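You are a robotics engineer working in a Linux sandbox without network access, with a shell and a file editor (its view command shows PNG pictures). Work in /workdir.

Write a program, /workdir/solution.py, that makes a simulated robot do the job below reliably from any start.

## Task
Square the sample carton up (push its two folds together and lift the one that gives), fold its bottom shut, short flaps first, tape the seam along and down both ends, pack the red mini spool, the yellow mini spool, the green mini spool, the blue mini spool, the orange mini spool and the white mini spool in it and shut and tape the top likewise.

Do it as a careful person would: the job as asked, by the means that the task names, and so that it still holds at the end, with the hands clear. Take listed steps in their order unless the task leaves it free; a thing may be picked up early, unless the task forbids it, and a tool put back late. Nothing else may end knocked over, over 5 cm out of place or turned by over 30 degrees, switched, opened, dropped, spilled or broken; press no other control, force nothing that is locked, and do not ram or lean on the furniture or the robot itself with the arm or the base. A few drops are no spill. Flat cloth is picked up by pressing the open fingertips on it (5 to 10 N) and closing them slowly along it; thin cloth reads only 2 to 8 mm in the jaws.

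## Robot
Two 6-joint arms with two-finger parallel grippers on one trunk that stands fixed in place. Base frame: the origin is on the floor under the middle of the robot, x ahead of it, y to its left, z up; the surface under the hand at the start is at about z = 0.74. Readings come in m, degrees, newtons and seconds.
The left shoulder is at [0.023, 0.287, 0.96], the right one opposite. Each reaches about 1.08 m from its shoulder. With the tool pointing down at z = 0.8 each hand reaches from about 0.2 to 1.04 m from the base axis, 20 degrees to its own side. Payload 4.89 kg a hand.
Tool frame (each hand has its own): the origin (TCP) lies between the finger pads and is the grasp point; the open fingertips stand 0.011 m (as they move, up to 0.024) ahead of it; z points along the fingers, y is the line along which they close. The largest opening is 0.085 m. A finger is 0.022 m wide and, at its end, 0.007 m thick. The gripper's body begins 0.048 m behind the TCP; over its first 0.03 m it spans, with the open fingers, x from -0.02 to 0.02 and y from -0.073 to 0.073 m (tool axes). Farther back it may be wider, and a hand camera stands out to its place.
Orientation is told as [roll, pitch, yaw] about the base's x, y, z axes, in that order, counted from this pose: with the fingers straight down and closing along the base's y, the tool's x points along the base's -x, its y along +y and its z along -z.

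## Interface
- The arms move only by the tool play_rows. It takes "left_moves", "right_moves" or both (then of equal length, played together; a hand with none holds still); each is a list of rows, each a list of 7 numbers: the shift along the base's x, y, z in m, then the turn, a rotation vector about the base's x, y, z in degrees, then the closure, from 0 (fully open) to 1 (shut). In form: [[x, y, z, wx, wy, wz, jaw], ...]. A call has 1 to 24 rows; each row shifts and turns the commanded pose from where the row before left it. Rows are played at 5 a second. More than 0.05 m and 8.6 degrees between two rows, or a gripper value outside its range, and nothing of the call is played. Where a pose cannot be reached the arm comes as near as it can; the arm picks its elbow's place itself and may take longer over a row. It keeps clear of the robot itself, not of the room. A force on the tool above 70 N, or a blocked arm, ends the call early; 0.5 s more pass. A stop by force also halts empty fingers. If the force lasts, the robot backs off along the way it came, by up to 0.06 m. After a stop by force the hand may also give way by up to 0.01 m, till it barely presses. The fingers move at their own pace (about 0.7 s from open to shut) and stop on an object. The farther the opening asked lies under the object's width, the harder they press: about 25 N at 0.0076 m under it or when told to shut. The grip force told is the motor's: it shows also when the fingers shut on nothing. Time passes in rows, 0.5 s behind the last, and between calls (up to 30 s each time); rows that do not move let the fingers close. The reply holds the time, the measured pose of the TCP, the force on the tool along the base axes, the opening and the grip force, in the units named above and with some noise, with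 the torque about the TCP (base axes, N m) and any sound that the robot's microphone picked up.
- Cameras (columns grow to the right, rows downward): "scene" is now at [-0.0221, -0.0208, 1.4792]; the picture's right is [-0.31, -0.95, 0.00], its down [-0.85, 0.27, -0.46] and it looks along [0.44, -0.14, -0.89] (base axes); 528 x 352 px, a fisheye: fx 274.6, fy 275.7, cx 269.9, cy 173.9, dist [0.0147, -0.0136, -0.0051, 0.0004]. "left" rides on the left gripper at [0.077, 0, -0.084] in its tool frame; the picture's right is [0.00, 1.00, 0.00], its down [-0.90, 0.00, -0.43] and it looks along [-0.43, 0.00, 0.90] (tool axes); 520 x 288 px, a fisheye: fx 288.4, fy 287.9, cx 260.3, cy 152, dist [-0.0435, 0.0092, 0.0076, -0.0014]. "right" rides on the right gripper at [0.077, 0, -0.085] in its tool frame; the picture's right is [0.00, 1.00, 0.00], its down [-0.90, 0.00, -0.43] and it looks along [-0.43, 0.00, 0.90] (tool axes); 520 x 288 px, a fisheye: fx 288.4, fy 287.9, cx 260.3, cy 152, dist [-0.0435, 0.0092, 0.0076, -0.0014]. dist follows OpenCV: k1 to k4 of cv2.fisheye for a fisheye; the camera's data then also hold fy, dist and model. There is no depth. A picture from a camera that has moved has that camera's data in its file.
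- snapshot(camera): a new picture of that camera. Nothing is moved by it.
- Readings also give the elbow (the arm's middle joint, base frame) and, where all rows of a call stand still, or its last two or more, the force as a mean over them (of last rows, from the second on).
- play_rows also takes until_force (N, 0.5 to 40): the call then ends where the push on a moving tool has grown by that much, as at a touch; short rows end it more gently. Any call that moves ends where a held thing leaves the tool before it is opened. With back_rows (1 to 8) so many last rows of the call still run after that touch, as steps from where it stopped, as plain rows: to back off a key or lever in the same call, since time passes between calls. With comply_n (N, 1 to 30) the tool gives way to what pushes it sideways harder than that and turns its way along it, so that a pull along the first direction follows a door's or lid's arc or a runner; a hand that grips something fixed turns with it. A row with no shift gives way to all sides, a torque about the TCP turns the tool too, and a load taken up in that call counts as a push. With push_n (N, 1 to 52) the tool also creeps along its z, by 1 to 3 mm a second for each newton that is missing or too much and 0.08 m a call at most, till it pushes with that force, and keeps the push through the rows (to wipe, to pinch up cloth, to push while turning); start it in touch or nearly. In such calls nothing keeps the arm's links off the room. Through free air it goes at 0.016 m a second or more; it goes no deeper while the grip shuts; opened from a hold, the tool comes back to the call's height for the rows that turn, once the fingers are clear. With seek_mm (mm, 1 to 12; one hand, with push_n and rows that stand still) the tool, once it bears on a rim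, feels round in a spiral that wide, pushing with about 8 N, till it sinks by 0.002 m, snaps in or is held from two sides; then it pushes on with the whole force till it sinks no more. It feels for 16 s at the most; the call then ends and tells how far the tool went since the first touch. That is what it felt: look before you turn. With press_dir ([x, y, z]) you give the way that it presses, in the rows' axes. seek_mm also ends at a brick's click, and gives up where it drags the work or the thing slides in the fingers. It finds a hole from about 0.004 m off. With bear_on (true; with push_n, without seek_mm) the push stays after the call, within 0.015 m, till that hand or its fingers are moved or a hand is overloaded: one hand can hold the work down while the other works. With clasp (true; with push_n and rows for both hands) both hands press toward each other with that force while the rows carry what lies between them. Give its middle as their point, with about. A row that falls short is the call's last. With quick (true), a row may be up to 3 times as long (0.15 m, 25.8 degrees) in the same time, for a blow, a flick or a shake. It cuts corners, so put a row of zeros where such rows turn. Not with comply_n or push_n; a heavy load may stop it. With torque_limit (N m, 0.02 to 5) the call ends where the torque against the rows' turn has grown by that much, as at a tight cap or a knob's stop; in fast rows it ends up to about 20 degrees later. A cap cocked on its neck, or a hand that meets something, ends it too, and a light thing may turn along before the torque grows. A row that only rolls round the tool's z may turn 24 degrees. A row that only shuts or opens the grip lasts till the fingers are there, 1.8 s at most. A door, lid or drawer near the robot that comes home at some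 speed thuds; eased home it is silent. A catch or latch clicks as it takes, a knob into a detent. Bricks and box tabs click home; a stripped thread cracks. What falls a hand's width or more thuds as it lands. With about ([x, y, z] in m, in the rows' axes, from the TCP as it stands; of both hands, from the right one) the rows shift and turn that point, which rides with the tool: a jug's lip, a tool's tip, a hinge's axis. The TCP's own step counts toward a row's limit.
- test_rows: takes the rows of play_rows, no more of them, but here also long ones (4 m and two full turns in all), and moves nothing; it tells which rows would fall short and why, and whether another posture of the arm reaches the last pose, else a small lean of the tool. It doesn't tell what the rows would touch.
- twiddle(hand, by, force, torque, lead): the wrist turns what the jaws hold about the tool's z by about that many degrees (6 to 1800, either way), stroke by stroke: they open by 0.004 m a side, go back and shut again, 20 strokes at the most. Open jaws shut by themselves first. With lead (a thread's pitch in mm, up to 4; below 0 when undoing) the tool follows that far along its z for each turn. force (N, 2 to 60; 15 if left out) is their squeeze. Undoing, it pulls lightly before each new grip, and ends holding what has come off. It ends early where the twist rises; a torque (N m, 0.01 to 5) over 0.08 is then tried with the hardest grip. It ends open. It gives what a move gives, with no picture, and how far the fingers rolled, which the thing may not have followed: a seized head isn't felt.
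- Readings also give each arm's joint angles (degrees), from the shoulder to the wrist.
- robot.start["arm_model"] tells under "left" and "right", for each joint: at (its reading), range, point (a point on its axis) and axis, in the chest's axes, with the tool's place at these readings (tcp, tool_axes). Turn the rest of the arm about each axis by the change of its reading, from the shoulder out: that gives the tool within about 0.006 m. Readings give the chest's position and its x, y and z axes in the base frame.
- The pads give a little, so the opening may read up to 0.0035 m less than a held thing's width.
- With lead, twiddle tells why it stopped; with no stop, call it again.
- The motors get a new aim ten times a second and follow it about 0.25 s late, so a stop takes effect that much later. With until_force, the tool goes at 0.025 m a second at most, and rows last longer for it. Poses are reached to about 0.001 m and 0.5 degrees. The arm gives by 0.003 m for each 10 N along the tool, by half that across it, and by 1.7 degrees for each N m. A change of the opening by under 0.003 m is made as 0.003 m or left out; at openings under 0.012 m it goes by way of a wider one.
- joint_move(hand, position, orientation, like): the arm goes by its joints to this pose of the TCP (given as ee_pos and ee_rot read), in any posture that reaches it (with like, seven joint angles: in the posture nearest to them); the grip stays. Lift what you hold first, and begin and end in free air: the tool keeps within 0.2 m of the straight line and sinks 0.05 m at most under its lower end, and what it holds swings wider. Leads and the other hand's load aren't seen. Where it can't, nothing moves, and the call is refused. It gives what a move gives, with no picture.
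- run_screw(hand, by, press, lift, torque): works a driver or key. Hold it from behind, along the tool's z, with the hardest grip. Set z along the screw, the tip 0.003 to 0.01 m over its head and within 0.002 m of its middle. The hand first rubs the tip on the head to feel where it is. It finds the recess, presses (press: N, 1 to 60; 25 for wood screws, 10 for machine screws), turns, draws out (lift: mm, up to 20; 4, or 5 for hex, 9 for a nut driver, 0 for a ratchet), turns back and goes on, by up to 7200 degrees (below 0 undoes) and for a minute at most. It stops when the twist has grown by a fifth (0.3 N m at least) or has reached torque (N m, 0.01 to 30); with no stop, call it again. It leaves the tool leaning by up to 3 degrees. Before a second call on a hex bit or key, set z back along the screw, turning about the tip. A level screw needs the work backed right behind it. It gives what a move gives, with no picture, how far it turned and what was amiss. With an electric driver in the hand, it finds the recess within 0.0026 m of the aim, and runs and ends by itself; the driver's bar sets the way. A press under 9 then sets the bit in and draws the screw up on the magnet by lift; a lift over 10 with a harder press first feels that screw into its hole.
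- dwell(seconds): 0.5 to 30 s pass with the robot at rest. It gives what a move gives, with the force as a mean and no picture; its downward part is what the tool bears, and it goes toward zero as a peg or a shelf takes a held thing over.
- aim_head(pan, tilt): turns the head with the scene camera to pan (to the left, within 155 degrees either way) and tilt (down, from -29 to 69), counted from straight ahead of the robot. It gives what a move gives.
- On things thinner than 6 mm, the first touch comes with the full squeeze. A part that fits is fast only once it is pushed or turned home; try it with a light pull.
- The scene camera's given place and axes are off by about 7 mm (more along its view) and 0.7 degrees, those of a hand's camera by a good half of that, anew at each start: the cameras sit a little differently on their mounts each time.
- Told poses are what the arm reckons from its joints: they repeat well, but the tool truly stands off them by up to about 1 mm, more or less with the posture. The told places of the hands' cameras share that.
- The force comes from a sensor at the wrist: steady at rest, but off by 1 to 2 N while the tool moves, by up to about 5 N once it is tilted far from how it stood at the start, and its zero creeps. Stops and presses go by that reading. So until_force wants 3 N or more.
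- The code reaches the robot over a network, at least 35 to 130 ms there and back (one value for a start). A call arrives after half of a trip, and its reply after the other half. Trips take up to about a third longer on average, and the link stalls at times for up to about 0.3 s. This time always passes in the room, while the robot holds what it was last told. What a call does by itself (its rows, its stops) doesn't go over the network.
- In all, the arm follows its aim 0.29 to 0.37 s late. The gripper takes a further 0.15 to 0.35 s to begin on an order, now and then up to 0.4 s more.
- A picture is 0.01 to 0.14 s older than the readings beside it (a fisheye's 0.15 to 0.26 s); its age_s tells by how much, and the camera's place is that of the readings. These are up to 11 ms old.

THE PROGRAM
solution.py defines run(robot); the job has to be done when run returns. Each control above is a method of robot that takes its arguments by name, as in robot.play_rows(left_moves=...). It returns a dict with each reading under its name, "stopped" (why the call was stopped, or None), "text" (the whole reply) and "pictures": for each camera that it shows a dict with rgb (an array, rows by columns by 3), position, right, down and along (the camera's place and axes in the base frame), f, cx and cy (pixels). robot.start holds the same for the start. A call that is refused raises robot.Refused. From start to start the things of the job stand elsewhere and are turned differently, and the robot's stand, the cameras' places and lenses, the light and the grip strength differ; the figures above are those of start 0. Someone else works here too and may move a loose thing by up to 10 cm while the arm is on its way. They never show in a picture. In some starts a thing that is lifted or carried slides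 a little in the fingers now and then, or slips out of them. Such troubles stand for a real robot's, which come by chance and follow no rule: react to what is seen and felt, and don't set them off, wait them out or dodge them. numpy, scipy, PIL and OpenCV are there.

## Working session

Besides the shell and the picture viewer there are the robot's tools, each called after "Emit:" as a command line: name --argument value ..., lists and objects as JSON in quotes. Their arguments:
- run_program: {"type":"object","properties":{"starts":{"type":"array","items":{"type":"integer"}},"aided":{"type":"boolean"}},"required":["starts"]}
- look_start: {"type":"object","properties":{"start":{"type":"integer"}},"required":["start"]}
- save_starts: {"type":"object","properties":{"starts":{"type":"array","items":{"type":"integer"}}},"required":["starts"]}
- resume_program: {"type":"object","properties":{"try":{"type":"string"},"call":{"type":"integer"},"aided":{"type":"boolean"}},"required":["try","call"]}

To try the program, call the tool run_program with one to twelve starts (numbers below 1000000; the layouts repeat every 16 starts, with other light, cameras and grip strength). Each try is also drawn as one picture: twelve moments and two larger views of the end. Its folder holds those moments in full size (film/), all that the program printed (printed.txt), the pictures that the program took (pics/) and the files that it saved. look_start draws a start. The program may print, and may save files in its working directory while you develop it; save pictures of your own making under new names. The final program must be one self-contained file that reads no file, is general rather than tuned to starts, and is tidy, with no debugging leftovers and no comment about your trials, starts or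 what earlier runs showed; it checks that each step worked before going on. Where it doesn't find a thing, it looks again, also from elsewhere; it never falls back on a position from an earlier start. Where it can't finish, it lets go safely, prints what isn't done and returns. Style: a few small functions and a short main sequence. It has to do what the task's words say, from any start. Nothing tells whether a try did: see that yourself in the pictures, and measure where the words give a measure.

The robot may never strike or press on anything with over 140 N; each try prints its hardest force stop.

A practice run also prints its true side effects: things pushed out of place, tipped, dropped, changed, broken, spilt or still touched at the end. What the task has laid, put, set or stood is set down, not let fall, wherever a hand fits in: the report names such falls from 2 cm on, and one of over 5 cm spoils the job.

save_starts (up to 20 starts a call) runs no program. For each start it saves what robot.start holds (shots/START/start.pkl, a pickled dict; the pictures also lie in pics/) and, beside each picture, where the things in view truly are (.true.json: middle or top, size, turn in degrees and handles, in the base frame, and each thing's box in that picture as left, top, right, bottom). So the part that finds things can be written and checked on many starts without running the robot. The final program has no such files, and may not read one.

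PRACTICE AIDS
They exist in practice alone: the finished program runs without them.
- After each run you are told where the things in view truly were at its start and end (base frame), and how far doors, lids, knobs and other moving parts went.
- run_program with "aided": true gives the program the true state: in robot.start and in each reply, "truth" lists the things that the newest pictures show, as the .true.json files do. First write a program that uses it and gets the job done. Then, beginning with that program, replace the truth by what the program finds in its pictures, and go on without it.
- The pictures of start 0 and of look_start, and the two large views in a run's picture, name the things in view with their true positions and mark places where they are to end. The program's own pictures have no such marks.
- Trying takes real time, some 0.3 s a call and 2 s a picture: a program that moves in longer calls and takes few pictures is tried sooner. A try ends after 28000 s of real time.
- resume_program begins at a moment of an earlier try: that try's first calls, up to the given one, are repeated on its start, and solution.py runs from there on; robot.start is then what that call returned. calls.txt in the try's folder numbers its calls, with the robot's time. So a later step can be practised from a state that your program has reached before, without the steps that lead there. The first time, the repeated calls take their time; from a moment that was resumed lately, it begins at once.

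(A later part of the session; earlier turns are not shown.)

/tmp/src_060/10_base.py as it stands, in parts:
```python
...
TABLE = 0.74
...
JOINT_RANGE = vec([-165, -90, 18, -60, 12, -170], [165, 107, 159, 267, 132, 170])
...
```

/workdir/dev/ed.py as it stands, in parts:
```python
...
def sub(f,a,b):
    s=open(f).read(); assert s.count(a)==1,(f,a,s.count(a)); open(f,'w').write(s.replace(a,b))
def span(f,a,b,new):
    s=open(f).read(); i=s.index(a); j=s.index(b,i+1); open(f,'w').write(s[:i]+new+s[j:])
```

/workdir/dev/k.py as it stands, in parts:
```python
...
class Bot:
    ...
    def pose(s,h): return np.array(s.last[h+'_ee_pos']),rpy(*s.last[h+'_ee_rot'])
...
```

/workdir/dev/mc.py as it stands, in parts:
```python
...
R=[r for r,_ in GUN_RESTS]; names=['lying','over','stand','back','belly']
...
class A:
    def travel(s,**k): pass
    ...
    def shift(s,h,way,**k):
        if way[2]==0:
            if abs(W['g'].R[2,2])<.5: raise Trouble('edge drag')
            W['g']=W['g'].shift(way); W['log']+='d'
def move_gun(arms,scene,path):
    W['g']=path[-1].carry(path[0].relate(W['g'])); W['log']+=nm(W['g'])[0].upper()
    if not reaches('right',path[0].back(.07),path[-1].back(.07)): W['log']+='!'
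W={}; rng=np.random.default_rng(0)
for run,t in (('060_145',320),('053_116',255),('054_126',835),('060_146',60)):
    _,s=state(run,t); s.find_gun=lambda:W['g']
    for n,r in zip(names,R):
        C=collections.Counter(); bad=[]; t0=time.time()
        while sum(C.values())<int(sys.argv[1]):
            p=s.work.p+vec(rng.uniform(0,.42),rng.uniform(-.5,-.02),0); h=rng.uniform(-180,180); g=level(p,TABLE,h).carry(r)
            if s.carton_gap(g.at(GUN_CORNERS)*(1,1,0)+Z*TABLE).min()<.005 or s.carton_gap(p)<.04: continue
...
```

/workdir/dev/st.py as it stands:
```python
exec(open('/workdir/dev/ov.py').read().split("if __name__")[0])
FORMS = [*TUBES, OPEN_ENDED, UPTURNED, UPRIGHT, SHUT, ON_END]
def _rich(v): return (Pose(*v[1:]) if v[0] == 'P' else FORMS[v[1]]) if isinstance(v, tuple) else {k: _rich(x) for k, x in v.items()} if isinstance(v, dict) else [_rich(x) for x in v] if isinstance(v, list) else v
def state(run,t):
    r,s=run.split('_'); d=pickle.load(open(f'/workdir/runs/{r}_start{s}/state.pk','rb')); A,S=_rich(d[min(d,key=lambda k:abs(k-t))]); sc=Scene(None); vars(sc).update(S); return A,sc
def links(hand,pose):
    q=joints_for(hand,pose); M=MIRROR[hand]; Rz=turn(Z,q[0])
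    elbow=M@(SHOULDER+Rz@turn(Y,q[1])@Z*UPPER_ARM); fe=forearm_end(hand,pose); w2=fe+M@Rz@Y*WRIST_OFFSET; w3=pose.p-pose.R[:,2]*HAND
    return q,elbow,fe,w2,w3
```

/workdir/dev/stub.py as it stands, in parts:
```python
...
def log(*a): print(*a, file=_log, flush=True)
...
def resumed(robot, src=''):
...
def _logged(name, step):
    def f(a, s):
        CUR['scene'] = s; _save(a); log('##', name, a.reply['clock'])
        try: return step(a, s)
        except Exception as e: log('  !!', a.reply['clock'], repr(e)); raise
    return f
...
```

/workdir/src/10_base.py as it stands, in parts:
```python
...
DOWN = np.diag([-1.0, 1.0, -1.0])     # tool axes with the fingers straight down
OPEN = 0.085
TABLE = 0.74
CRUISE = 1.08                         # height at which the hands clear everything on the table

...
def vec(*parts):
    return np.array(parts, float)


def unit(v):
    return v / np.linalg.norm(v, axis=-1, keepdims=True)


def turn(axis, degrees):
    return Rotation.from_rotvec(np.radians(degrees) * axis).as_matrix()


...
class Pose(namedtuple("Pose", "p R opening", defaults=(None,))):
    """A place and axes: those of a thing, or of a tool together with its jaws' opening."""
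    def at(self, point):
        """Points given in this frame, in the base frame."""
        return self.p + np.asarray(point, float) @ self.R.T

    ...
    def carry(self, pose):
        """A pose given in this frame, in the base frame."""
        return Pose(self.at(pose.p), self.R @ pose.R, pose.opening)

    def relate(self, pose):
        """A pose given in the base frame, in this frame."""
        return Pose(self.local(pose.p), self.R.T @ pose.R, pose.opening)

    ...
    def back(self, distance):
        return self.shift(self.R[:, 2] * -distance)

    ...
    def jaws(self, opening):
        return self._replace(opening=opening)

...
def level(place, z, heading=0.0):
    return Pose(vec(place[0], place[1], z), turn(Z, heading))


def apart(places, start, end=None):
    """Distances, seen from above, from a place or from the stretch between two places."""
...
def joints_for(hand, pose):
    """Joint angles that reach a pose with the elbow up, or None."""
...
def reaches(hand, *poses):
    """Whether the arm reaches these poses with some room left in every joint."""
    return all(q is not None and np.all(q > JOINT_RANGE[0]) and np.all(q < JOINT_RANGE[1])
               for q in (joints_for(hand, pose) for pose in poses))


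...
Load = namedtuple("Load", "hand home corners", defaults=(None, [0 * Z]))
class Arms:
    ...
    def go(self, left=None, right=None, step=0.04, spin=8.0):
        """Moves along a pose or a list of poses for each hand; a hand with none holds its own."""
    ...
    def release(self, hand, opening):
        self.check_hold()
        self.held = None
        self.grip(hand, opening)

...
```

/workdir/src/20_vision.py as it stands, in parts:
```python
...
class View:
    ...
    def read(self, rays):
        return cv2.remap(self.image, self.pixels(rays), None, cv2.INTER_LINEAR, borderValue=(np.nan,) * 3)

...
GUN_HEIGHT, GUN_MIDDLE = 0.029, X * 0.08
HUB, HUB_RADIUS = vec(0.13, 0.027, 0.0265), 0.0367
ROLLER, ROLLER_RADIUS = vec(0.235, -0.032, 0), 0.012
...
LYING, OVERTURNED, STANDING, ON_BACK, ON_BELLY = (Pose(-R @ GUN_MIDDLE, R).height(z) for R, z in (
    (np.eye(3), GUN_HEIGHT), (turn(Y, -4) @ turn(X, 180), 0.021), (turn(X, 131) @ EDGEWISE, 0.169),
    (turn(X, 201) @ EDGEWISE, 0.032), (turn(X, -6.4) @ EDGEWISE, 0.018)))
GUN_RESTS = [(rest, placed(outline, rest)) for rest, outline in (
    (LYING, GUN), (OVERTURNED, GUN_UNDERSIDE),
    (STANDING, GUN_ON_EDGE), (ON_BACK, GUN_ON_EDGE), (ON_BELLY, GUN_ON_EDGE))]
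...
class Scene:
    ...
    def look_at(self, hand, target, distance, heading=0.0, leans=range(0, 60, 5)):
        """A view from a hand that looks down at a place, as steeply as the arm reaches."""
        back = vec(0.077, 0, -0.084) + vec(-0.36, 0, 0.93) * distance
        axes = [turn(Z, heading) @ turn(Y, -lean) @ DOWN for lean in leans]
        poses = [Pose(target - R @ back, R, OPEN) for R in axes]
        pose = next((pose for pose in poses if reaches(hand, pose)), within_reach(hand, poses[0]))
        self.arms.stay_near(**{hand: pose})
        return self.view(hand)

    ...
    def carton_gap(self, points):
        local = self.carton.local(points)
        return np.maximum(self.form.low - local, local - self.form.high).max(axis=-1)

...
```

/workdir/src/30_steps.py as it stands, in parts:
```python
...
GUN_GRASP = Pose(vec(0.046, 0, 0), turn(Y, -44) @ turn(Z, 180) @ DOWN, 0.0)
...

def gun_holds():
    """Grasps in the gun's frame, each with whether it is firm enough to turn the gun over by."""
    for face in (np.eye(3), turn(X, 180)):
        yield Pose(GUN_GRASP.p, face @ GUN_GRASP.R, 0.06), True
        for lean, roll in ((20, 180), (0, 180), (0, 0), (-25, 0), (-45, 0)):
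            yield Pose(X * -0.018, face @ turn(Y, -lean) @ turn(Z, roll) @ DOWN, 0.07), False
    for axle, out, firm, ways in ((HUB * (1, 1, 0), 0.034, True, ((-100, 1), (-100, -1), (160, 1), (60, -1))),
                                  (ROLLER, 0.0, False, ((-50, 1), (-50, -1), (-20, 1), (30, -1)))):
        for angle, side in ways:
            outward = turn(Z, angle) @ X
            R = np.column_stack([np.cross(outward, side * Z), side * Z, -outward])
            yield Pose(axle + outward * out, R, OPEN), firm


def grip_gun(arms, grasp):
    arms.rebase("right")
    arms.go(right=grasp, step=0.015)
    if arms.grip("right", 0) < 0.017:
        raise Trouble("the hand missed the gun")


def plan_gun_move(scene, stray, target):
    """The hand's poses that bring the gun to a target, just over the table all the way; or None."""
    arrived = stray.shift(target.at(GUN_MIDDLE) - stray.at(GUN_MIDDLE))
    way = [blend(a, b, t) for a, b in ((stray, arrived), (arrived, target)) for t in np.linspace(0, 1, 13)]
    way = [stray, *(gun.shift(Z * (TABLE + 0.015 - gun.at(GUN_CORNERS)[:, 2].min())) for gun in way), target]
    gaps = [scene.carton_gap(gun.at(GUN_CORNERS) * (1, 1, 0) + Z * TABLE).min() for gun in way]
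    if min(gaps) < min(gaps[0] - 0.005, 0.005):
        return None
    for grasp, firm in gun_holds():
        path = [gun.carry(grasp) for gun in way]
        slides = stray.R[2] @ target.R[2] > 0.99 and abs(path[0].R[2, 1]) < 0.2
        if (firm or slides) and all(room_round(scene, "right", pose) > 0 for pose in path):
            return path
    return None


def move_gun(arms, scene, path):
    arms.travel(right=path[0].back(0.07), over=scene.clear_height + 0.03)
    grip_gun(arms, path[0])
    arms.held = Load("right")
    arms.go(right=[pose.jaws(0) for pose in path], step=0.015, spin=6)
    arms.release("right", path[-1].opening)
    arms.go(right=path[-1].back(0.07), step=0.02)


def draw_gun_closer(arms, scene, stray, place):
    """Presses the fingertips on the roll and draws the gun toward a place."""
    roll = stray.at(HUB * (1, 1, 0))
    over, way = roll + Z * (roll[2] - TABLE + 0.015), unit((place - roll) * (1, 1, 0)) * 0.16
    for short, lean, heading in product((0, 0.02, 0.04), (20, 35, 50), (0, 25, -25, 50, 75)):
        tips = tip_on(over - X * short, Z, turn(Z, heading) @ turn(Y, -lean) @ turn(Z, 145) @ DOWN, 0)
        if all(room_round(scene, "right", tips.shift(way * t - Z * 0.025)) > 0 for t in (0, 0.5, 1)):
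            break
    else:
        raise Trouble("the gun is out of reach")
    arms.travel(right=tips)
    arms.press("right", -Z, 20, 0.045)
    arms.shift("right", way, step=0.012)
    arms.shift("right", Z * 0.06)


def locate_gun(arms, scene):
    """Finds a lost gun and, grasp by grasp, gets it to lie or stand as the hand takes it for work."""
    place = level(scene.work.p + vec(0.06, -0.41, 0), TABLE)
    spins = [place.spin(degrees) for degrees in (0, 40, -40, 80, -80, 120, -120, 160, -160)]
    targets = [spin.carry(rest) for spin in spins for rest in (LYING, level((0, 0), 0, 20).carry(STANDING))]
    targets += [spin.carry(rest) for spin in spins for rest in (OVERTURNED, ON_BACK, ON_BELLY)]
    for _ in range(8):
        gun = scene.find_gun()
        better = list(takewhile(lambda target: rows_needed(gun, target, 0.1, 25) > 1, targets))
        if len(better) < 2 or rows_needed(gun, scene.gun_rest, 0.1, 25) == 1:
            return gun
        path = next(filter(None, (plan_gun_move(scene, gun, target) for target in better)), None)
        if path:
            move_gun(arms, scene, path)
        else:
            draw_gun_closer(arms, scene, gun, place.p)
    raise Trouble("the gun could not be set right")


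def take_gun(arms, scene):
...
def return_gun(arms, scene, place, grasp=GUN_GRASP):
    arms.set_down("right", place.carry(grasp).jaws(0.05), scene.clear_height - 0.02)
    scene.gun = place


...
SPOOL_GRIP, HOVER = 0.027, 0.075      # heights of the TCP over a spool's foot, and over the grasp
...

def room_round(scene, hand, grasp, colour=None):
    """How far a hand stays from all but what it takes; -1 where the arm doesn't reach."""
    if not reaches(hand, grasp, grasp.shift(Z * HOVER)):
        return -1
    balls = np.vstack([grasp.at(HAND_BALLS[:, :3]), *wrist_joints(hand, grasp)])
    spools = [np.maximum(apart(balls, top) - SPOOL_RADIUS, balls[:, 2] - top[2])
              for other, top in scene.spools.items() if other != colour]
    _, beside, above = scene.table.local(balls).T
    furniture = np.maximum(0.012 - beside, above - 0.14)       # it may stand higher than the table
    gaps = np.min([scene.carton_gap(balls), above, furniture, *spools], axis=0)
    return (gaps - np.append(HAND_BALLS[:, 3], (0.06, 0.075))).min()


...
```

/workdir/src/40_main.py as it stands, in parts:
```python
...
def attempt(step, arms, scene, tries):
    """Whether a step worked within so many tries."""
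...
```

```bash
cd /workdir && cat > /tmp/e1.py <<'EOF'
exec(open('/workdir/dev/ed.py').read())
s=open(S).read()
a=s.index('def gun_holds():'); b=s.index('def grip_gun')
s=s[:a]+'''def gun_holds():
    """Grasps in the gun's frame, each with whether it is firm enough to turn the gun over by."""
    faces = np.eye(3), turn(X, 180)
    for face in faces:
        yield Pose(GUN_GRASP.p, face @ GUN_GRASP.R, 0.06), True
    for face, (lean, roll) in product(faces, ((20, 180), (0, 180), (0, 0), (-25, 0), (-45, 0))):
        yield Pose(X * -0.018, face @ turn(Y, -lean) @ turn(Z, roll) @ DOWN, 0.07), False
    for place, angles in ((X * -0.018, (-110, -140, -80, -170)), (vec(0.124, -0.006, 0), (-100, -120, -80, -60)),
                          (ROLLER, (-70, -100, -45, -20))):
        for angle, side in product(angles, (1, -1)):
            outward = turn(Z, angle) @ X
            grasp = Pose(place, np.column_stack([np.cross(outward, side * Z), side * Z, -outward]), OPEN)
            if apart(grasp.at(CAMERA), X * -0.06, ROLLER) > 0.055:
                yield grasp, False


'''+s[b:]
open(S,'w').write(s)
sub(S,'''        slides = stray.R[2] @ target.R[2] > 0.99 and abs(path[0].R[2, 1]) < 0.2
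        if (firm or slides) and all(room_round(scene, "right", pose) > 0 for pose in path):
            return path''','''        path = [path[0].back(0.07), *path, path[-1].back(0.07)]
        if (firm or not overturns) and all(room_round(scene, "right", pose) > 0 for pose in path):
            return path''')
sub(S,'''    for grasp, firm in gun_holds():
''','''    overturns = abs(stray.R[2, 2] - target.R[2, 2]) > 0.1
    for grasp, firm in gun_holds():
''')
sub(S,'''    arms.travel(right=path[0].back(0.07), over=scene.clear_height + 0.03)
    grip_gun(arms, path[0])
    arms.held = Load("right")
    arms.go(right=[pose.jaws(0) for pose in path], step=0.015, spin=6)
    arms.release("right", path[-1].opening)
    arms.go(right=path[-1].back(0.07), step=0.02)''','''    arms.travel(right=path[0], over=scene.clear_height + 0.03)
    grip_gun(arms, path[1])
    arms.held = Load("right")
    arms.go(right=[pose.jaws(0) for pose in path[2:-1]], step=0.015, spin=6)
    arms.release("right", path[-1].opening)
    arms.go(right=path[-1], step=0.02)''')
sub(S,'''    spins = [place.spin''','''    place = place.shift(-Y * max(0, 0.18 - scene.carton_gap(place.p)))
    spins = [place.spin''')
sub(S,'(OVERTURNED, ON_BACK, ON_BELLY)]','(OVERTURNED, ON_BACK)]')
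sub(B,'''CRUISE = 1.08 ''','''CAMERA = np.array([0.077, 0, -0.084])  # a hand's camera in the tool's frame
CRUISE = 1.08 ''')
sub(V,'back = vec(0.077, 0, -0.084) + ','back = CAMERA + ')
EOF
python3 /tmp/e1.py; cat dev/ed.py; sed -n 1,12p dev/ov.py
python3 - <<'EOF'
s=open('/workdir/dev/mc.py').read()
s=s.replace("W['g']=path[-1].carry(path[0].relate(W['g']))","W['g']=path[-2].carry(path[1].relate(W['g']))").replace("    if not reaches('right',path[0].back(.07),path[-1].back(.07)): W['log']+='!'\n","    g=W['g'].relate(path[-2]); W['log']+='gHhrR'[0 if abs(g.p[0]-.046)<.002 else (1 if abs(g.R[2,1])>.5 else 2) if g.p[0]<0 else 3 if g.p[0]>.2 else 4].replace('g','').replace('H','z').replace('h','y').replace('R','o')\n")
s=s.replace("for n,r in zip(names,R):","for n,r in [*zip(names[:4],R),('nat',R[3])]:").replace("h=rng.uniform(-180,180);","h=rng.uniform(*((15,110) if n=='nat' else (-180,180)));")
open('/workdir/dev/mc.py','w').write(s)
EOF
time python3 dev/mc.py 14 | cut -c1-330
```

```text
B,V,S,M=['/workdir/src/'+n for n in('10_base.py','20_vision.py','30_steps.py','40_main.py')]
def sub(f,a,b):
    s=open(f).read(); assert s.count(a)==1,(f,a,s.count(a)); open(f,'w').write(s.replace(a,b))
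def span(f,a,b,new):
    s=open(f).read(); i=s.index(a); j=s.index(b,i+1); open(f,'w').write(s[:i]+new+s[j:])
# ov.py cols scale RUN_START:glob ... -> pictures with the best fit drawn
exec(open('/workdir/dev/vis.py').read())
def runviews(a):
    rs,g=a.split(':'); r,s=rs.split('_')
    for f in sorted(glob.glob(f'/workdir/runs/{r}_start{s}/{g}.pkl')):
        d=pickle.load(open(f,'rb')); S=Scene(None); S.camera_errors[d['camera']]=d['err'] if d['err'] is not None else 0*X
        v=S.view(d['camera'],d['pic'],tool(d)); v.d=d; v.name=f[14:-4].replace('_start','_'); n=f.split('/')[-1][:-4]
        try: v.fits=[x for x in pickle.load(open(f.rsplit('/',1)[0]+'/fits.pk','rb')) if x[0]==n]
        except Exception: v.fits=[]
        yield v
if __name__=='__main__':
    ims=[]
060_145 lying 3s {'dLy': 4, 'Ly': 4, 'ddLy': 1, 'ddL': 1, 'LyLy': 1, 'FAIL': 1, 'dL': 1, '': 1} 1.15,-0.37,54::reach
060_145 over 10s {'SL': 1, 'ddOySL': 2, 'OySL': 1, 'dSL': 1, 'ddSL': 1, 'FAIL': 4, 'dOySL': 3, 'dOySSz': 1} 1.13,-0.24,-175::reach 1.10,-0.23,165::reach 0.97,-0.49,155:dddddddd:right 1.06,-0.45,154:dddddddd:right
060_145 stand 2s {'SzL': 2, 'FAIL': 6, 'So': 2, 'Sz': 2, 'L': 1, 'SSz': 1} 1.14,-0.52,19:: drag 1.14,-0.64,131:: drag 1.11,-0.46,-56:: drag 1.16,-0.55,-114:: drag 1.11,-0.31,60:: drag
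060_145 back 4s {'FAIL': 8, 'SoSz': 1, 'Sz': 1, 'So': 3, 'BrSz': 1} 1.02,-0.36,-120:: drag 0.98,-0.61,9:: drag 0.96,-0.66,173:: drag 0.98,-0.41,166:: drag 1.04,-0.66,-38:: drag
060_145 nat 9s {'SoSz': 1, 'BrBoSz': 5, 'FAIL': 5, 'BrSz': 2, 'So': 1} 1.01,-0.26,21:: drag 1.16,-0.33,61:: drag 1.04,-0.32,91:: drag 1.05,-0.29,28:: drag 1.04,-0.31,108:: drag
053_116 lying 1s {'Ly': 9, 'dLy': 3, 'L': 2}
053_116 over 5s {'SL': 5, 'dOySL': 3, 'OySL': 4, 'OySSz': 1, 'ddOySL': 1}
053_116 stand 1s {'L': 2, 'Sz': 5, 'So': 1, 'FAIL': 3, 'SzL': 2, 'Sy': 1} 0.96,-0.26,27:: drag 1.07,-0.33,100:: drag 0.88,-0.33,-5:: drag
053_116 back 3s {'FAIL': 5, 'So': 2, 'Sz': 4, 'BoSz': 2, 'SoSz': 1} 0.96,-0.32,64:: drag 1.05,-0.54,-121:: drag 1.03,-0.30,-163:: drag 1.03,-0.28,-86:: drag 1.07,-0.30,166:: drag
053_116 nat 3s {'SoSz': 4, 'So': 4, 'BoSz': 1, 'FAIL': 2, 'BrSo': 1, 'BrSz': 2} 0.99,-0.33,40:: drag 1.04,-0.51,54:: drag
054_126 lying 1s {'Ly': 5, 'FAIL': 1, 'L': 5, 'dLy': 1, 'dL': 1, 'LyL': 1} 1.13,-0.47,-41::reach
054_126 over 5s {'dSL': 1, 'SL': 2, 'OySL': 4, 'dOySL': 4, 'SSz': 2, 'ddOySL': 1}
054_126 stand 1s {'Sz': 4, 'L': 5, 'SzL': 1, 'SySz': 1, 'So': 1, 'FAIL': 1, 'SSz': 1} 1.14,-0.33,148:: drag
054_126 back 3s {'SoSz': 2, 'FAIL': 4, 'Sz': 5, 'So': 1, 'BrSz': 2} 1.09,-0.61,6:: drag 1.04,-0.40,172:: drag 1.15,-0.23,-76::reach 1.08,-0.63,149:: drag
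054_126 nat 5s {'BrSz': 7, 'So': 3, 'SoSz': 2, 'BoSz': 2}
060_146 lying 2s {'Ly': 2, 'ddLyL': 2, 'dLy': 5, 'LyL': 1, 'dL': 4}
060_146 over 17s {'FAIL': 9, 'SSz': 1, 'OySSz': 3, 'ddSSz': 1} 1.09,-0.48,152:dddOyOydOd:right 0.92,-0.66,-41:OydOdOdOd:right 1.07,-0.60,-26:dOydOdOdO:right 0.93,-0.57,-16:OydOdOdOd:right 1.04,-0.55,113:dOydOdOdO:right
060_146 stand 1s {'L': 7, 'Sz': 1, 'FAIL': 1, '': 1, 'SySz': 2, 'So': 1, 'SzS': 1} 1.00,-0.47,-155:: drag
060_146 back 2s {'BrSo': 4, 'So': 2, 'SzL': 3, 'SzS': 1, 'Sz': 3, 'FAIL': 1} 1.04,-0.51,20:: drag
060_146 nat 4s {'FAIL': 4, 'So': 1, 'SoSz': 3, 'BrSo': 5, 'BoSo': 1} 1.02,-0.56,25:: drag 1.07,-0.40,35:: drag 1.02,-0.60,20:: drag 1.09,-0.66,23:: drag
real	1m22.658s
user	1m22.107s
sys	0m0.107s
```

```bash
cd /workdir && cat > /tmp/w1.py <<'EOF'
exec(open('/workdir/dev/st.py').read())
R=dict(zip(['lying','over','stand','back','belly'],[r for r,_ in GUN_RESTS]))
def why(s,p):
    for n,x in (('',p),('^',p.shift(Z*HOVER))):
        q=joints_for('right',x)
        if q is None: return 'far'+n
        b=np.where((q<JOINT_RANGE[0])|(q>JOINT_RANGE[1]))[0]
        if len(b): return f'q{b[0]+1}'+n
    return 'ok' if room_round(s,'right',p)>0 else 'room'
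for run,t,rest,x,y,h in (('060_145',320,'back',1.17,-.44,42),('060_140',324,'back',1.06,-.51,50),('060_145',320,'back',1.04,-.32,91),('053_116',255,'back',.99,-.33,40),('053_116',255,'back',1.04,-.51,54),('053_116',255,'stand',.88,-.33,-5),('053_116',255,'stand',1.07,-.33,100)):
    _,s=state(run,t); g=level((x,y),TABLE,h).carry(R[rest]); print(run,rest,x,y,h,'work',s.work.p.round(2),'roller',g.at(ROLLER).round(2),'hub',g.at(HUB).round(2))
    print('   ',' '.join(f"{i}:{why(s,g.carry(G))}/{why(s,g.carry(G).back(.07))}" for i,(G,f) in enumerate(gun_holds()) if why(s,g.carry(G))[:3]!='far' or why(s,g.carry(G))=='far^'))
for i,(G,f) in enumerate(gun_holds()):
    if i>11: print(i,G.p[0].round(2),round(np.degrees(np.arctan2(-G.R[1,2],-G.R[0,2]))),int(G.R[2,1]),end='; ')
EOF
python3 /tmp/w1.py
```

```text
060_145 back 1.17 -0.44 42 work [ 0.74 -0.2   0.74] roller [ 1.08 -0.34  0.89] hub [ 1.11 -0.42  0.79]
    
060_140 back 1.06 -0.51 50 work [ 0.69 -0.24  0.74] roller [ 0.96 -0.42  0.89] hub [ 1.   -0.49  0.79]
    24:q3/far 25:q3/far 28:ok/ok 29:ok/ok 30:room/ok 31:room/room
060_145 back 1.04 -0.32 91 work [ 0.74 -0.2   0.74] roller [ 0.91 -0.32  0.89] hub [ 0.98 -0.35  0.79]
    23:q6/q6 24:q6/q6 25:ok/q3^ 28:q6/q6 29:room/ok 30:q6/q6 31:room/room
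053_116 back 0.99 -0.33 40 work [ 0.66 -0.23  0.74] roller [ 0.9  -0.23  0.89] hub [ 0.93 -0.3   0.79]
    5:room/room 6:room/room 23:ok/q3^ 24:ok/far^ 25:ok/far^ 28:room/ok 29:room/ok 30:q5/q5 31:q5/q5
053_116 back 1.04 -0.51 54 work [ 0.66 -0.23  0.74] roller [ 0.93 -0.43  0.89] hub [ 0.98 -0.5   0.79]
    23:q3/q3 24:ok/far^ 25:ok/far^ 28:ok/ok 29:ok/ok 30:room/ok 31:room/room
053_116 stand 0.88 -0.33 -5 work [ 0.66 -0.23  0.74] roller [ 0.89 -0.2   0.75] hub [ 0.85 -0.32  0.79]
    0:room/room 2:room/room 3:room/room 4:room/room 5:room/room 6:room/q4 12:ok/ok 13:ok/ok 14:ok/ok 15:ok/ok 16:q5/q5 17:ok/ok 18:ok/ok 19:room/q3^ 20:room/q3^ 21:room/room 22:q5/far 26:q3/far 27:q3/far
053_116 stand 1.07 -0.33 100 work [ 0.66 -0.23  0.74] roller [ 0.95 -0.35  0.75] hub [ 1.06 -0.36  0.79]
    16:q3/q6 19:room/room 20:room/room 21:q3^/ok 22:q6/q6 23:q6/q6 24:q6/q6 25:room/room 26:room/room 27:room/room 28:q6/q6 29:room/room
12 -0.02 -110 1; 13 -0.02 -110 -1; 14 -0.02 -140 1; 15 -0.02 -140 -1; 16 -0.02 -80 1; 17 -0.02 -170 1; 18 -0.02 -170 -1; 19 0.12 -100 1; 20 0.12 -100 -1; 21 0.12 -120 -1; 22 0.12 -80 1; 23 0.12 -60 1; 24 0.24 -70 1; 25 0.24 -70 -1; 26 0.24 -100 1; 27 0.24 -100 -1; 28 0.24 -45 1; 29 0.24 -45 -1; 30 0.24 -20 1; 31 0.24 -20 -1; 
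```

```bash
cd /workdir && cat > /tmp/e2.py <<'EOF'
exec(open('/workdir/dev/ed.py').read())
sub(S,'def room_round(scene, hand, grasp, colour=None):','def room_round(scene, hand, grasp, colour=None, rise=HOVER):')
sub(S,'if not reaches(hand, grasp, grasp.shift(Z * HOVER)):','if not reaches(hand, grasp, grasp.shift(Z * rise)):')
sub(S,'all(room_round(scene, "right", pose) > 0 for pose in path)','all(room_round(scene, "right", pose, rise=0) > 0 for pose in path)')
sub(S,'if all(room_round(scene, "right", tips.shift(way * t - Z * 0.025)) > 0 for t in (0, 0.5, 1)):','if all(room_round(scene, "right", tips.shift(way * t - Z * 0.025), rise=0.025) > 0 for t in (0, 0.5, 1)):')
sub(S,'''        path = next(filter(None''','''        way = (place.p - gun.at(GUN_MIDDLE)) * (1, 1, 0)
        better += [gun.shift(turn(Z, aside) @ way * 0.4) for aside in (0, 45) if np.linalg.norm(way) > 0.15]
        path = next(filter(None''')
sub(S,'draw_gun_closer(arms, scene, gun, place.p)','draw_gun_closer(arms, scene, gun, unit(way) * 0.16)')
span(S,'def draw_gun_closer','    for short, lean','''def draw_gun_closer(arms, scene, stray, way):
    """Presses the fingertips on the roll and draws the gun along by it."""
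    roll = stray.at(HUB * (1, 1, 0))
    over = roll + Z * (roll[2] - TABLE + 0.015)
''')
sub(S,'(20, 35, 50), (0, 25','(20, 35, 50, 60), (0, 25')
EOF
python3 /tmp/e2.py; sed -i 's/rng.uniform(0,.42),rng.uniform(-.5,-.02)/rng.uniform(0.05,.33),rng.uniform(-.5,-.02)/' dev/mc.py; time python3 dev/mc.py 14 | cut -c1-330
```

```text
060_145 lying 2s {'Ly': 5, 'd': 1, 'ddLy': 1, 'dLy': 2, 'LyLy': 2, 'L': 2, '': 1}
060_145 over 7s {'SL': 2, 'dOySL': 7, 'dSL': 1, 'ddOySL': 3, 'OySL': 1}
060_145 stand 2s {'FAIL': 3, 'So': 1, 'Sz': 4, 'SoSz': 1, 'L': 2, 'SzL': 3} 1.06,-0.52,19:: drag 1.04,-0.31,60:: drag 1.06,-0.26,89:: drag
060_145 back 3s {'So': 4, 'SoSz': 4, 'Sz': 2, 'BrSz': 2, 'BrSo': 1, 'FAIL': 1} 1.00,-0.26,-134:: drag
060_145 nat 6s {'SoSz': 4, 'FAIL': 2, 'BrSz': 5, 'BrBrBrSz': 1, 'BoSz': 1, 'So': 1} 0.97,-0.26,21::reach 1.00,-0.29,28:: drag
053_116 lying 1s {'Ly': 8, 'L': 4, '': 1, 'dLy': 1}
053_116 over 5s {'OySL': 6, 'OySSz': 1, 'SSz': 2, 'SL': 1, 'OyOySL': 1, 'dOySL': 2, 'dOyOySL': 1}
053_116 stand 1s {'Sz': 10, 'S': 1, 'SzL': 1, 'FAIL': 1, 'L': 1} 0.96,-0.30,-163:: drag
053_116 back 2s {'BoSz': 1, 'Sz': 5, 'So': 4, 'BrSo': 1, 'SoSz': 3}
053_116 nat 4s {'BrSz': 6, 'SoSz': 1, 'BoSz': 2, 'So': 5}
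054_126 lying 2s {'Ly': 5, 'L': 2, 'dL': 1, 'dLy': 5, '': 1}
054_126 over 5s {'SSz': 1, 'OySL': 5, 'dOySL': 5, 'SL': 2, 'dOySSz': 1}
054_126 stand 1s {'So': 2, 'SySz': 1, 'Sz': 7, 'L': 2, 'SSz': 1, 'SzL': 1}
054_126 back 3s {'SzSz': 1, 'FAIL': 2, 'Sz': 5, 'BrSz': 3, 'BoSz': 1, 'So': 2} 1.01,-0.63,149:: drag 1.05,-0.51,-25:: drag
054_126 nat 5s {'BrSz': 4, 'SoSz': 5, 'So': 2, 'BoSz': 2, 'FAIL': 1} 1.04,-0.57,18:: drag
060_146 lying 1s {'Ly': 6, 'LyLyLy': 1, 'LyL': 3, 'L': 3, 'dLydLy': 1}
060_146 over 4s {'OydOySL': 1, 'OySL': 3, 'OOySL': 1, 'SL': 3, 'SSz': 2, 'OOdSL': 1, 'dOySL': 2, 'ddOyOySL': 1}
060_146 stand 1s {'Sz': 8, 'L': 2, 'So': 2, 'SzS': 1, 'SS': 1}
060_146 back 3s {'So': 2, 'BoSz': 1, 'FAIL': 1, 'SoSz': 2, 'SzS': 4, 'BrSz': 1, 'Sz': 2, 'BoBoSz': 1} 0.98,-0.60,8:Br: drag
060_146 nat 4s {'SoSz': 4, 'So': 2, 'BrSz': 5, 'BoSz': 1, 'FAIL': 2} 0.81,-0.74,18:: drag 1.02,-0.62,19:BrBo: drag
real	0m59.037s
user	0m58.954s
sys	0m0.058s
```

```bash
cd /workdir && cat > dev/t12.py <<'EOF'
def test(robot):
    "resumes after a gun slip: recovers the gun and puts it back"
    a, s = resumed(robot); a.held = None; s.gun = None
    def step(a, s):
        take_gun(a, s); return_gun(a, s, s.gun_rest)
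    attempt(let_go, a, s, 2)
    print('ok', attempt(_logged('recover', step), a, s, 4))
EOF
python3 dev/dry.py 0 8 2>&1 | tail -8; dev/build t12
for r in 060_start140 060_start139 060_start145 054_start126 054_start128 053_start116 053_start108 052_start107; do echo $r; grep '!!' runs/$r/log.txt | grep -E 'right hand|sit well' | while read a t rest; do echo "  $t $(grep -E " $t( |s|$)" runs/$r/calls.txt | head -2 | cut -c1-60 | tr '\n' '|')"; done; done; head -3 runs/060_start140/calls.txt | cut -c1-100
```

```text
0 833 ml-30 ml0 ml0 ml-50 mr-140/-45 G G pl-90 pl-10 pl-30/25 pl-20 pl0 pl-50 pl0 G {'ton up/lead1:l': [30, 85, 14, 130, 94, -69]} 
8 734 G pl0 pl0 pl-20 pl0 pl-10 pl0 G {} 
060_start140
  316.6 114 316.6 s dwell|
060_start139
  829.8 325 829.8 s play_rows|
  892.3 340 892.3 s play_rows|
060_start145
  308.3 103 308.3 s dwell|
  398.2 146 398.2 s dwell|
  490.0 189 490.0 s dwell|
  582.4 232 582.4 s dwell|
  675.9 275 675.9 s dwell|
  765.9 318 765.9 s dwell|
  857.6 361 857.6 s dwell|
054_start126
  831.0 328 831.0 s play_rows|
  899.5 342 899.5 s play_rows|
  971.0 357 971.0 s play_rows|
  1041.3 372 1041.3 s play_rows|
054_start128
  350.3 132 350.3 s play_rows|
053_start116
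  252.5 81 252.5 s play_rows|
  947.1 369 947.1 s play_rows|
053_start108
  312.2 110 312.2 s play_rows|
052_start107
  953.8 378 953.8 s play_rows|
1 2.6 s play_rows
2 2.7 s snapshot
3 2.7 s snapshot
```

```bash
cd /workdir; tail -9 solution.py; ls runs | tail -3; grep -E " (323.9|476.8) " runs/060_start140/calls.txt; grep -E " 315.4 " runs/060_start145/calls.txt
```

```text
    try: test(robot)
    except Exception: log(traceback.format_exc()); print('EXC')
def test(robot):
    "resumes after a gun slip: recovers the gun and puts it back"
    a, s = resumed(robot); a.held = None; s.gun = None
    def step(a, s):
        take_gun(a, s); return_gun(a, s, s.gun_rest)
    attempt(let_go, a, s, 2)
    print('ok', attempt(_logged('recover', step), a, s, 4))
060_start144
060_start145
060_start146
118 323.9 s play_rows
183 476.8 s play_rows
107 315.4 s play_rows
```

Emit:
resume_program --try "060_start140" --call 118 --aided true

```text
start 140: the program ran to its end; ended at 527 s after 55 calls; force stops 0; side effects: sample carton back bottom is still touched; sample carton front bottom is still touched; picture: runs/061_start140/film.png
truly, at the start (base frame, m): sample carton middle [0.811, -0.193, 0.742], turned -112.0 degrees; mini spool middle [0.821, 0.121, 0.759], turned 25.0 degrees; sample carton inside top [0.77, -0.176, 0.828], turned -112.0 degrees; mini spool middle [0.639, 0.073, 0.759], turned 154.0 degrees; mini spool middle [0.757, 0.015, 0.759], turned -53.0 degrees; mini spool middle [0.751, 0.212, 0.759], turned 14.0 degrees; mini spool middle [0.862, 0.004, 0.759], turned -66.0 degrees; mini spool middle [0.848, 0.223, 0.759], turned -180.0 degrees; sample carton back bottom flap middle [0.66, -0.315, 0.752], turned to 0.0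 degrees (shut 90.0, open 0.0); sample carton right bottom flap middle [0.651, -0.349, 0.745], turned to -0.0 degrees (shut 90.0, open 0.0); sample carton front bottom flap middle [0.724, -0.157, 0.742], turned to 0.0 degrees (shut 90.0, open 0.0); sample carton left bottom flap middle [0.741, -0.126, 0.749], turned to 0.0 degrees (shut 90.0, open 0.0); sample carton back wall middle [0.747, -0.35, 0.752], turned to 178.0 degrees (shut 90.0, open 0.0); sample carton left wall middle [0.825, -0.16, 0.749], turned to 2.0 degrees (shut 90.0, open 0.0); sample carton back top flap middle [0.834, -0.385, 0.752], turned to 0.0 degrees (shut 90.0, open 0.0); sample carton front top flap middle [0.898, -0.228, 0.742], turned to 0.0 degrees (shut 90.0, open 0.0)
truly, at the end (base frame, m): sample carton middle [0.654, -0.321, 0.876], turned -34.0 degrees; mini spool middle [0.821, 0.121, 0.759], turned 25.0 degrees; sample carton inside top [0.703, -0.249, 0.921], turned -34.0 degrees; mini spool middle [0.637, 0.085, 0.759], turned 153.0 degrees; mini spool middle [0.735, 0.055, 0.759], turned -53.0 degrees; mini spool middle [0.751, 0.212, 0.759], turned 14.0 degrees; mini spool middle [0.848, 0.223, 0.759], turned -180.0 degrees; sample carton left bottom flap middle [0.637, -0.203, 0.923], turned to 90.0 degrees (shut 90.0, open 0.0); sample carton left wall middle [0.601, -0.179, 0.876], turned to 91.3 degrees (shut 90.0, open 0.0); sample carton front bottom flap middle [0.678, -0.285, 0.927], turned to 90.3 degrees (shut 90.0, open 0.0); sample carton back bottom flap middle [0.724, -0.211, 0.927], turned to 90.3 degrees (shut 90.0, open 0.0); red tape gun middle [0.771, -0.647, 0.769], turned -4.0 degrees; sample carton back wall middle [0.749, -0.175, 0.876], turned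 to 88.7 degrees (shut 90.0, open 0.0); sample carton right bottom flap middle [0.766, -0.293, 0.923], turned to 90.0 degrees (shut 90.0, open 0.0); sample carton left top flap middle [0.601, -0.18, 0.786], turned to 0.0 degrees (shut 90.0, open 0.0); sample carton front top flap middle [0.654, -0.321, 0.783], turned to -0.5 degrees (shut 90.0, open 0.0)
truly, parts that move: sample carton back bottom flap turns from 90 (shut) to 0 (open) degrees: 0 at the start, 0 to 90.3 on the way, 90.3 at the end; sample carton right bottom flap turns from 90 (shut) to 0 (open) degrees: -0 at the start, -0 to 91.5 on the way, 90 at the end; sample carton front bottom flap turns from 90 (shut) to 0 (open) degrees: 0 at the start, -1.5 to 90.3 on the way, 90.3 at the end; sample carton left bottom flap turns from 90 (shut) to 0 (open) degrees: 0 at the start, 0 to 91.1 on the way, 90 at the end; sample carton back wall turns from 90 (shut) to 0 (open) degrees: 178 at the start, 48.3 to 178 on the way, 88.7 at the end; sample carton left wall turns from 90 (shut) to 0 (open) degrees: 2 at the start, 2 to 131.7 on the way, 91.3 at the end; sample carton back top flap turns from 90 (shut) to 0 (open) degrees: 0 at the start, 0 to 3 on the way, 2.9 at the end; sample carton front top flap turns from 90 (shut) to 0 (open) degrees: 0 at the start, -0.7 to 1.7 on the way, -0.5 at the end
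ok True
```

```bash
cd /workdir; cat > dev/lr <<'EOF'
#!/bin/bash
# recovery log: lr 061_140
grep -v '    fit' /workdir/runs/${1%_*}_start${1#*_}/log.txt | grep -vE 'look_at|let_go' | sed -E 's/# (p[0-9]+)_[a-z_]+ .*(gun\[[^]]*\] y[-0-9]+ t[0-9.]+).*/# \1 \2/; s/# (p[0-9]+)_[a-z_]+ .*/# \1/' | cut -c1-110
EOF
chmod +x dev/lr; dev/lr 061_140
```

```text
state from /workdir/runs/060_start140/state.pk
## recover 327.7
  # p001
  # p002
  # p003
377.7 move_gun.tr r[930 -411 951] e[-1 0 1] F[-1 0 0] o85 
379.3 grip_gun. r[953 -429 886] e[0 0 0] F[-2 0 0] o85 
381.2 grip_gun.gr r[953 -429 886] e[0 -1 0] F[0 0 0] o55 
390.3 move_gun. r[749 -516 887] e[0 0 1] F[0 0 -1] o55 
392.0 move_gun.re r[749 -517 886] e[-1 0 0] F[1 -1 -1] o85 
393.4 move_gun. r[749 -489 951] e[-1 0 1] F[0 0 -1] o85 
  # p004
  # p005
  # p006
438.5 move_gun.tr r[744 -799 818] e[1 0 0] F[-2 0 0] o85 
440.2 grip_gun. r[742 -753 765] e[-1 0 -1] F[-1 0 0] o85 
442.1 grip_gun.gr r[742 -753 765] e[-1 0 0] F[0 0 0] o34 
451.4 move_gun. r[770 -710 925] e[-2 1 3] F[0 0 3] o34 
453.3 move_gun.re r[770 -710 925] e[-2 1 3] F[0 0 -2] o85 
454.7 move_gun. r[759 -678 982] e[-1 1 -1] F[0 0 -1] o85 
  # p007
  # p008
  # p009
504.9 take_gun.tr r[659 -702 875] e[-1 1 1] F[-3 0 -1] o85 
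  # p010 gun[0.766, -0.696, 0.908] y110 t90
508.5 grip_gun. r[754 -671 875] e[0 0 0] F[-3 0 0] o50 
510.5 grip_gun.gr r[754 -671 876] e[0 0 1] F[-2 0 1] o22 
512.0 take_gun.sh r[754 -672 926] e[0 -1 0] F[-2 -1 -4] o22 
521.3 set_down.tr r[721 -663 819] e[1 -1 0] F[-2 0 -4] o22 
523.6 set_down. r[720 -662 771] e[0 0 2] F[-1 -1 1] o22 
525.7 set_down.re r[719 -661 772] e[0 0 2] F[-2 0 -1] o50 
526.7 set_down.sh r[720 -661 838] e[0 0 -1] F[-2 0 -1] o50 
```

Emit:
resume_program --try "060_start140" --call 183

```text
start 140: the program ran to its end; ended at 909 s after 120 calls; force stops 0; side effects: sample carton back bottom is still touched; sample carton front bottom is still touched; picture: runs/062_start140/film.png
truly, at the start (base frame, m): sample carton middle [0.811, -0.193, 0.742], turned -112.0 degrees; mini spool middle [0.821, 0.121, 0.759], turned 25.0 degrees; sample carton inside top [0.77, -0.176, 0.828], turned -112.0 degrees; mini spool middle [0.639, 0.073, 0.759], turned 154.0 degrees; mini spool middle [0.757, 0.015, 0.759], turned -53.0 degrees; mini spool middle [0.751, 0.212, 0.759], turned 14.0 degrees; mini spool middle [0.862, 0.004, 0.759], turned -66.0 degrees; mini spool middle [0.848, 0.223, 0.759], turned -180.0 degrees; sample carton back bottom flap middle [0.66, -0.315, 0.752], turned to 0.0 degrees (shut 90.0, open 0.0); sample carton right bottom flap middle [0.651, -0.349, 0.745], turned to -0.0 degrees (shut 90.0, open 0.0); sample carton front bottom flap middle [0.724, -0.157, 0.742], turned to 0.0 degrees (shut 90.0, open 0.0); sample carton left bottom flap middle [0.741, -0.126, 0.749], turned to 0.0 degrees (shut 90.0, open 0.0); sample carton back wall middle [0.747, -0.35, 0.752], turned to 178.0 degrees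 (shut 90.0, open 0.0); sample carton left wall middle [0.825, -0.16, 0.749], turned to 2.0 degrees (shut 90.0, open 0.0); sample carton back top flap middle [0.834, -0.385, 0.752], turned to 0.0 degrees (shut 90.0, open 0.0); sample carton front top flap middle [0.898, -0.228, 0.742], turned to 0.0 degrees (shut 90.0, open 0.0)
truly, at the end (base frame, m): sample carton middle [0.654, -0.321, 0.876], turned -34.0 degrees; mini spool middle [0.821, 0.121, 0.759], turned 25.0 degrees; sample carton inside top [0.703, -0.249, 0.921], turned -34.0 degrees; mini spool middle [0.637, 0.085, 0.759], turned 153.0 degrees; mini spool middle [0.735, 0.055, 0.759], turned -53.0 degrees; mini spool middle [0.751, 0.212, 0.759], turned 14.0 degrees; mini spool middle [0.877, 0.025, 0.759], turned -66.0 degrees; sample carton left bottom flap middle [0.637, -0.203, 0.923], turned to 90.0 degrees (shut 90.0, open 0.0); sample carton left wall middle [0.601, -0.179, 0.876], turned to 91.4 degrees (shut 90.0, open 0.0); sample carton back bottom flap middle [0.724, -0.211, 0.927], turned to 90.3 degrees (shut 90.0, open 0.0); sample carton front bottom flap middle [0.678, -0.285, 0.927], turned to 90.3 degrees (shut 90.0, open 0.0); red tape gun middle [0.77, -0.647, 0.769], turned -4.0 degrees; sample carton back wall middle [0.749, -0.175, 0.876], turned to 88.6 degrees (shut 90.0, open 0.0); sample carton left top flap middle [0.601, -0.179, 0.786], turned to 0.0 degrees (shut 90.0, open 0.0); sample carton front top flap middle [0.654, -0.321, 0.783], turned to -0.3 degrees (shut 90.0, open 0.0); sample carton right wall middle [0.802, -0.317, 0.876], turned to 91.4 degrees (shut 90.0, open 0.0)
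truly, parts that move: sample carton back bottom flap turns from 90 (shut) to 0 (open) degrees: 0 at the start, 0 to 90.3 on the way, 90.3 at the end; sample carton right bottom flap turns from 90 (shut) to 0 (open) degrees: -0 at the start, -0 to 90 on the way, 90 at the end; sample carton front bottom flap turns from 90 (shut) to 0 (open) degrees: 0 at the start, 0 to 90.3 on the way, 90.3 at the end; sample carton left bottom flap turns from 90 (shut) to 0 (open) degrees: 0 at the start, 0 to 90 on the way, 90 at the end; sample carton back wall turns from 90 (shut) to 0 (open) degrees: 178 at the start, 88.5 to 178 on the way, 88.6 at the end; sample carton left wall turns from 90 (shut) to 0 (open) degrees: 2 at the start, 2 to 91.5 on the way, 91.4 at the end; sample carton back top flap turns from 90 (shut) to 0 (open) degrees: 0 at the start, 0 to 0 on the way, 0 at the end; sample carton front top flap turns from 90 (shut) to 0 (open) degrees: 0 at the start, -0.7 to 0 on the way, -0.3 at the end
ok True
```

```bash
cd /workdir; dev/lr 062_140 | grep -vE '# p|\.tr |gun_c.sh.*F.*o0 $' | cut -c1-90; grep -E 'fit.*s0\.[3-9]' runs/062_start140/log.txt | sed -E 's/ d\[.*\] / /' | cut -c9-60 | tr '\n' ';'
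```

```text
state from /workdir/runs/060_start140/state.pk
## recover 486.4
588.1 draw_gun_.pr r[841 -570 839] e[-1 1 0] F[-1 0 0] o0 
590.9 draw_gun_.pr r[841 -570 835] e[-1 1 0] F[-1 0 0] o0 
592.8 draw_gun_.pr r[841 -569 833] e[-1 1 0] F[-1 0 1] o0 
594.8 draw_gun_.pr r[841 -570 830] e[-1 1 0] F[-2 0 0] o0 
596.7 draw_gun_.pr r[840 -570 827] e[-1 1 0] F[-1 0 1] o0 
598.6 draw_gun_.pr r[840 -569 826] e[-1 2 2] F[-2 0 4] o0 
600.5 draw_gun_.pr r[841 -569 825] e[-1 1 5] F[-4 1 8] o0 
602.5 draw_gun_.pr r[840 -570 825] e[-2 1 7] F[-5 3 12] o0 
604.4 draw_gun_.pr r[840 -569 825] e[-1 2 10] F[-5 4 17] o0 
606.3 draw_gun_.pr r[840 -569 824] e[-1 1 13] F[-6 5 23] o0 
610.8 draw_gun_.sh r[688 -610 824] e[2 0 12] F[4 1 24] o0 
611.9 draw_gun_.sh r[685 -609 872] e[-2 1 0] F[-1 0 0] o0 
669.9 grip_gun. r[795 -724 759] e[1 0 0] F[0 1 1] o70 
671.6 grip_gun.gr r[795 -724 765] e[1 0 5] F[-2 2 10] o22 
681.1 move_gun. r[652 -650 765] e[1 0 5] F[0 -1 7] o22 
683.9 move_gun.re r[652 -650 765] e[0 0 5] F[-1 0 -1] o70 
685.4 move_gun. r[647 -650 829] e[0 0 0] F[-1 0 0] o70 
746.5 grip_gun. r[710 -650 765] e[1 0 1] F[-2 0 0] o60 
747.9 grip_gun.gr r[710 -650 765] e[0 0 0] F[-4 0 0] o22 
757.5 move_gun. r[730 -662 877] e[0 -1 2] F[-2 -1 3] o22 
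759.8 move_gun.re r[731 -662 877] e[0 -1 2] F[-2 0 0] o60 
761.3 move_gun. r[728 -721 912] e[0 -1 1] F[-2 0 0] o60 
822.9 grip_gun. r[730 -663 875] e[0 0 0] F[-2 0 -1] o60 
824.9 grip_gun.gr r[730 -663 876] e[0 0 2] F[-2 0 2] o22 
834.4 move_gun. r[716 -651 772] e[0 -1 3] F[-3 1 4] o22 
836.7 move_gun.re r[716 -651 772] e[0 -1 3] F[-2 1 0] o61 
838.1 move_gun. r[668 -651 820] e[1 -1 0] F[-2 0 -1] o61 
898.2 grip_gun. r[716 -652 769] e[0 0 0] F[-2 -1 -1] o50 
899.6 grip_gun.gr r[716 -652 769] e[0 0 0] F[-5 0 2] o22 
901.1 take_gun.sh r[716 -651 818] e[0 0 -1] F[-3 0 -5] o22 
906.2 set_down. r[720 -662 769] e[0 0 0] F[-1 0 -3] o22 
907.5 set_down.re r[720 -662 768] e[0 0 -1] F[-2 0 -1] o50 
908.5 set_down.sh r[720 -662 839] e[0 0 0] F[-2 0 -1] o50 
 [ 0.8675 -0.6178  0.74  ] h142.3 s0.30; [ 0.6676 -0.9267  0.74  ] h-173.7 s0.37; [ 0.8697 -0.6185  0.74  ] h141.5 s0.36; [ 0.8715 -0.6194  0.74  ] h142.0 s0.44; [ 0.7166 -0.6638  0.74  ] h141.4 s0.51; [ 0.6671 -0.9271  0.74  ] h-173.7 s0.37; [ 0.717  -0.6633  0.74  ] h141.8 s0.44; [ 0.5761 -0.6484  0.74  ] h179.2 s0.36; [ 0.7428 -0.6493  0.74  ] h1.1 s0.50; [ 0.6671 -0.9284  0.74  ] h-173.7 s0.36; [ 0.5766 -0.6489  0.74  ] h179.4 s0.32; [ 0.7437 -0.6502  0.74  ] h0.0 s0.46; [ 0.7489 -0.6524  0.74  ] h-60.9 s0.49; [ 0.7494 -0.6804  0.74  ] h-26.3 s0.30; [ 0.7489 -0.6515  0.74  ] h-59.9 s0.43; [ 0.7454 -0.6524  0.74  ] h0.7 s0.52; [ 0.5989 -0.6533  0.74  ] h179.1 s0.31; [ 0.6671 -0.9263  0.74  ] h-173.4 s0.36; [ 0.7468 -0.6515  0.74  ] h0.2 s0.55; [ 0.5788 -0.6511  0.74  ] h179.5 s0.31; [ 0.6705 -0.6512  0.769 ] h-0.4 s0.64;
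```

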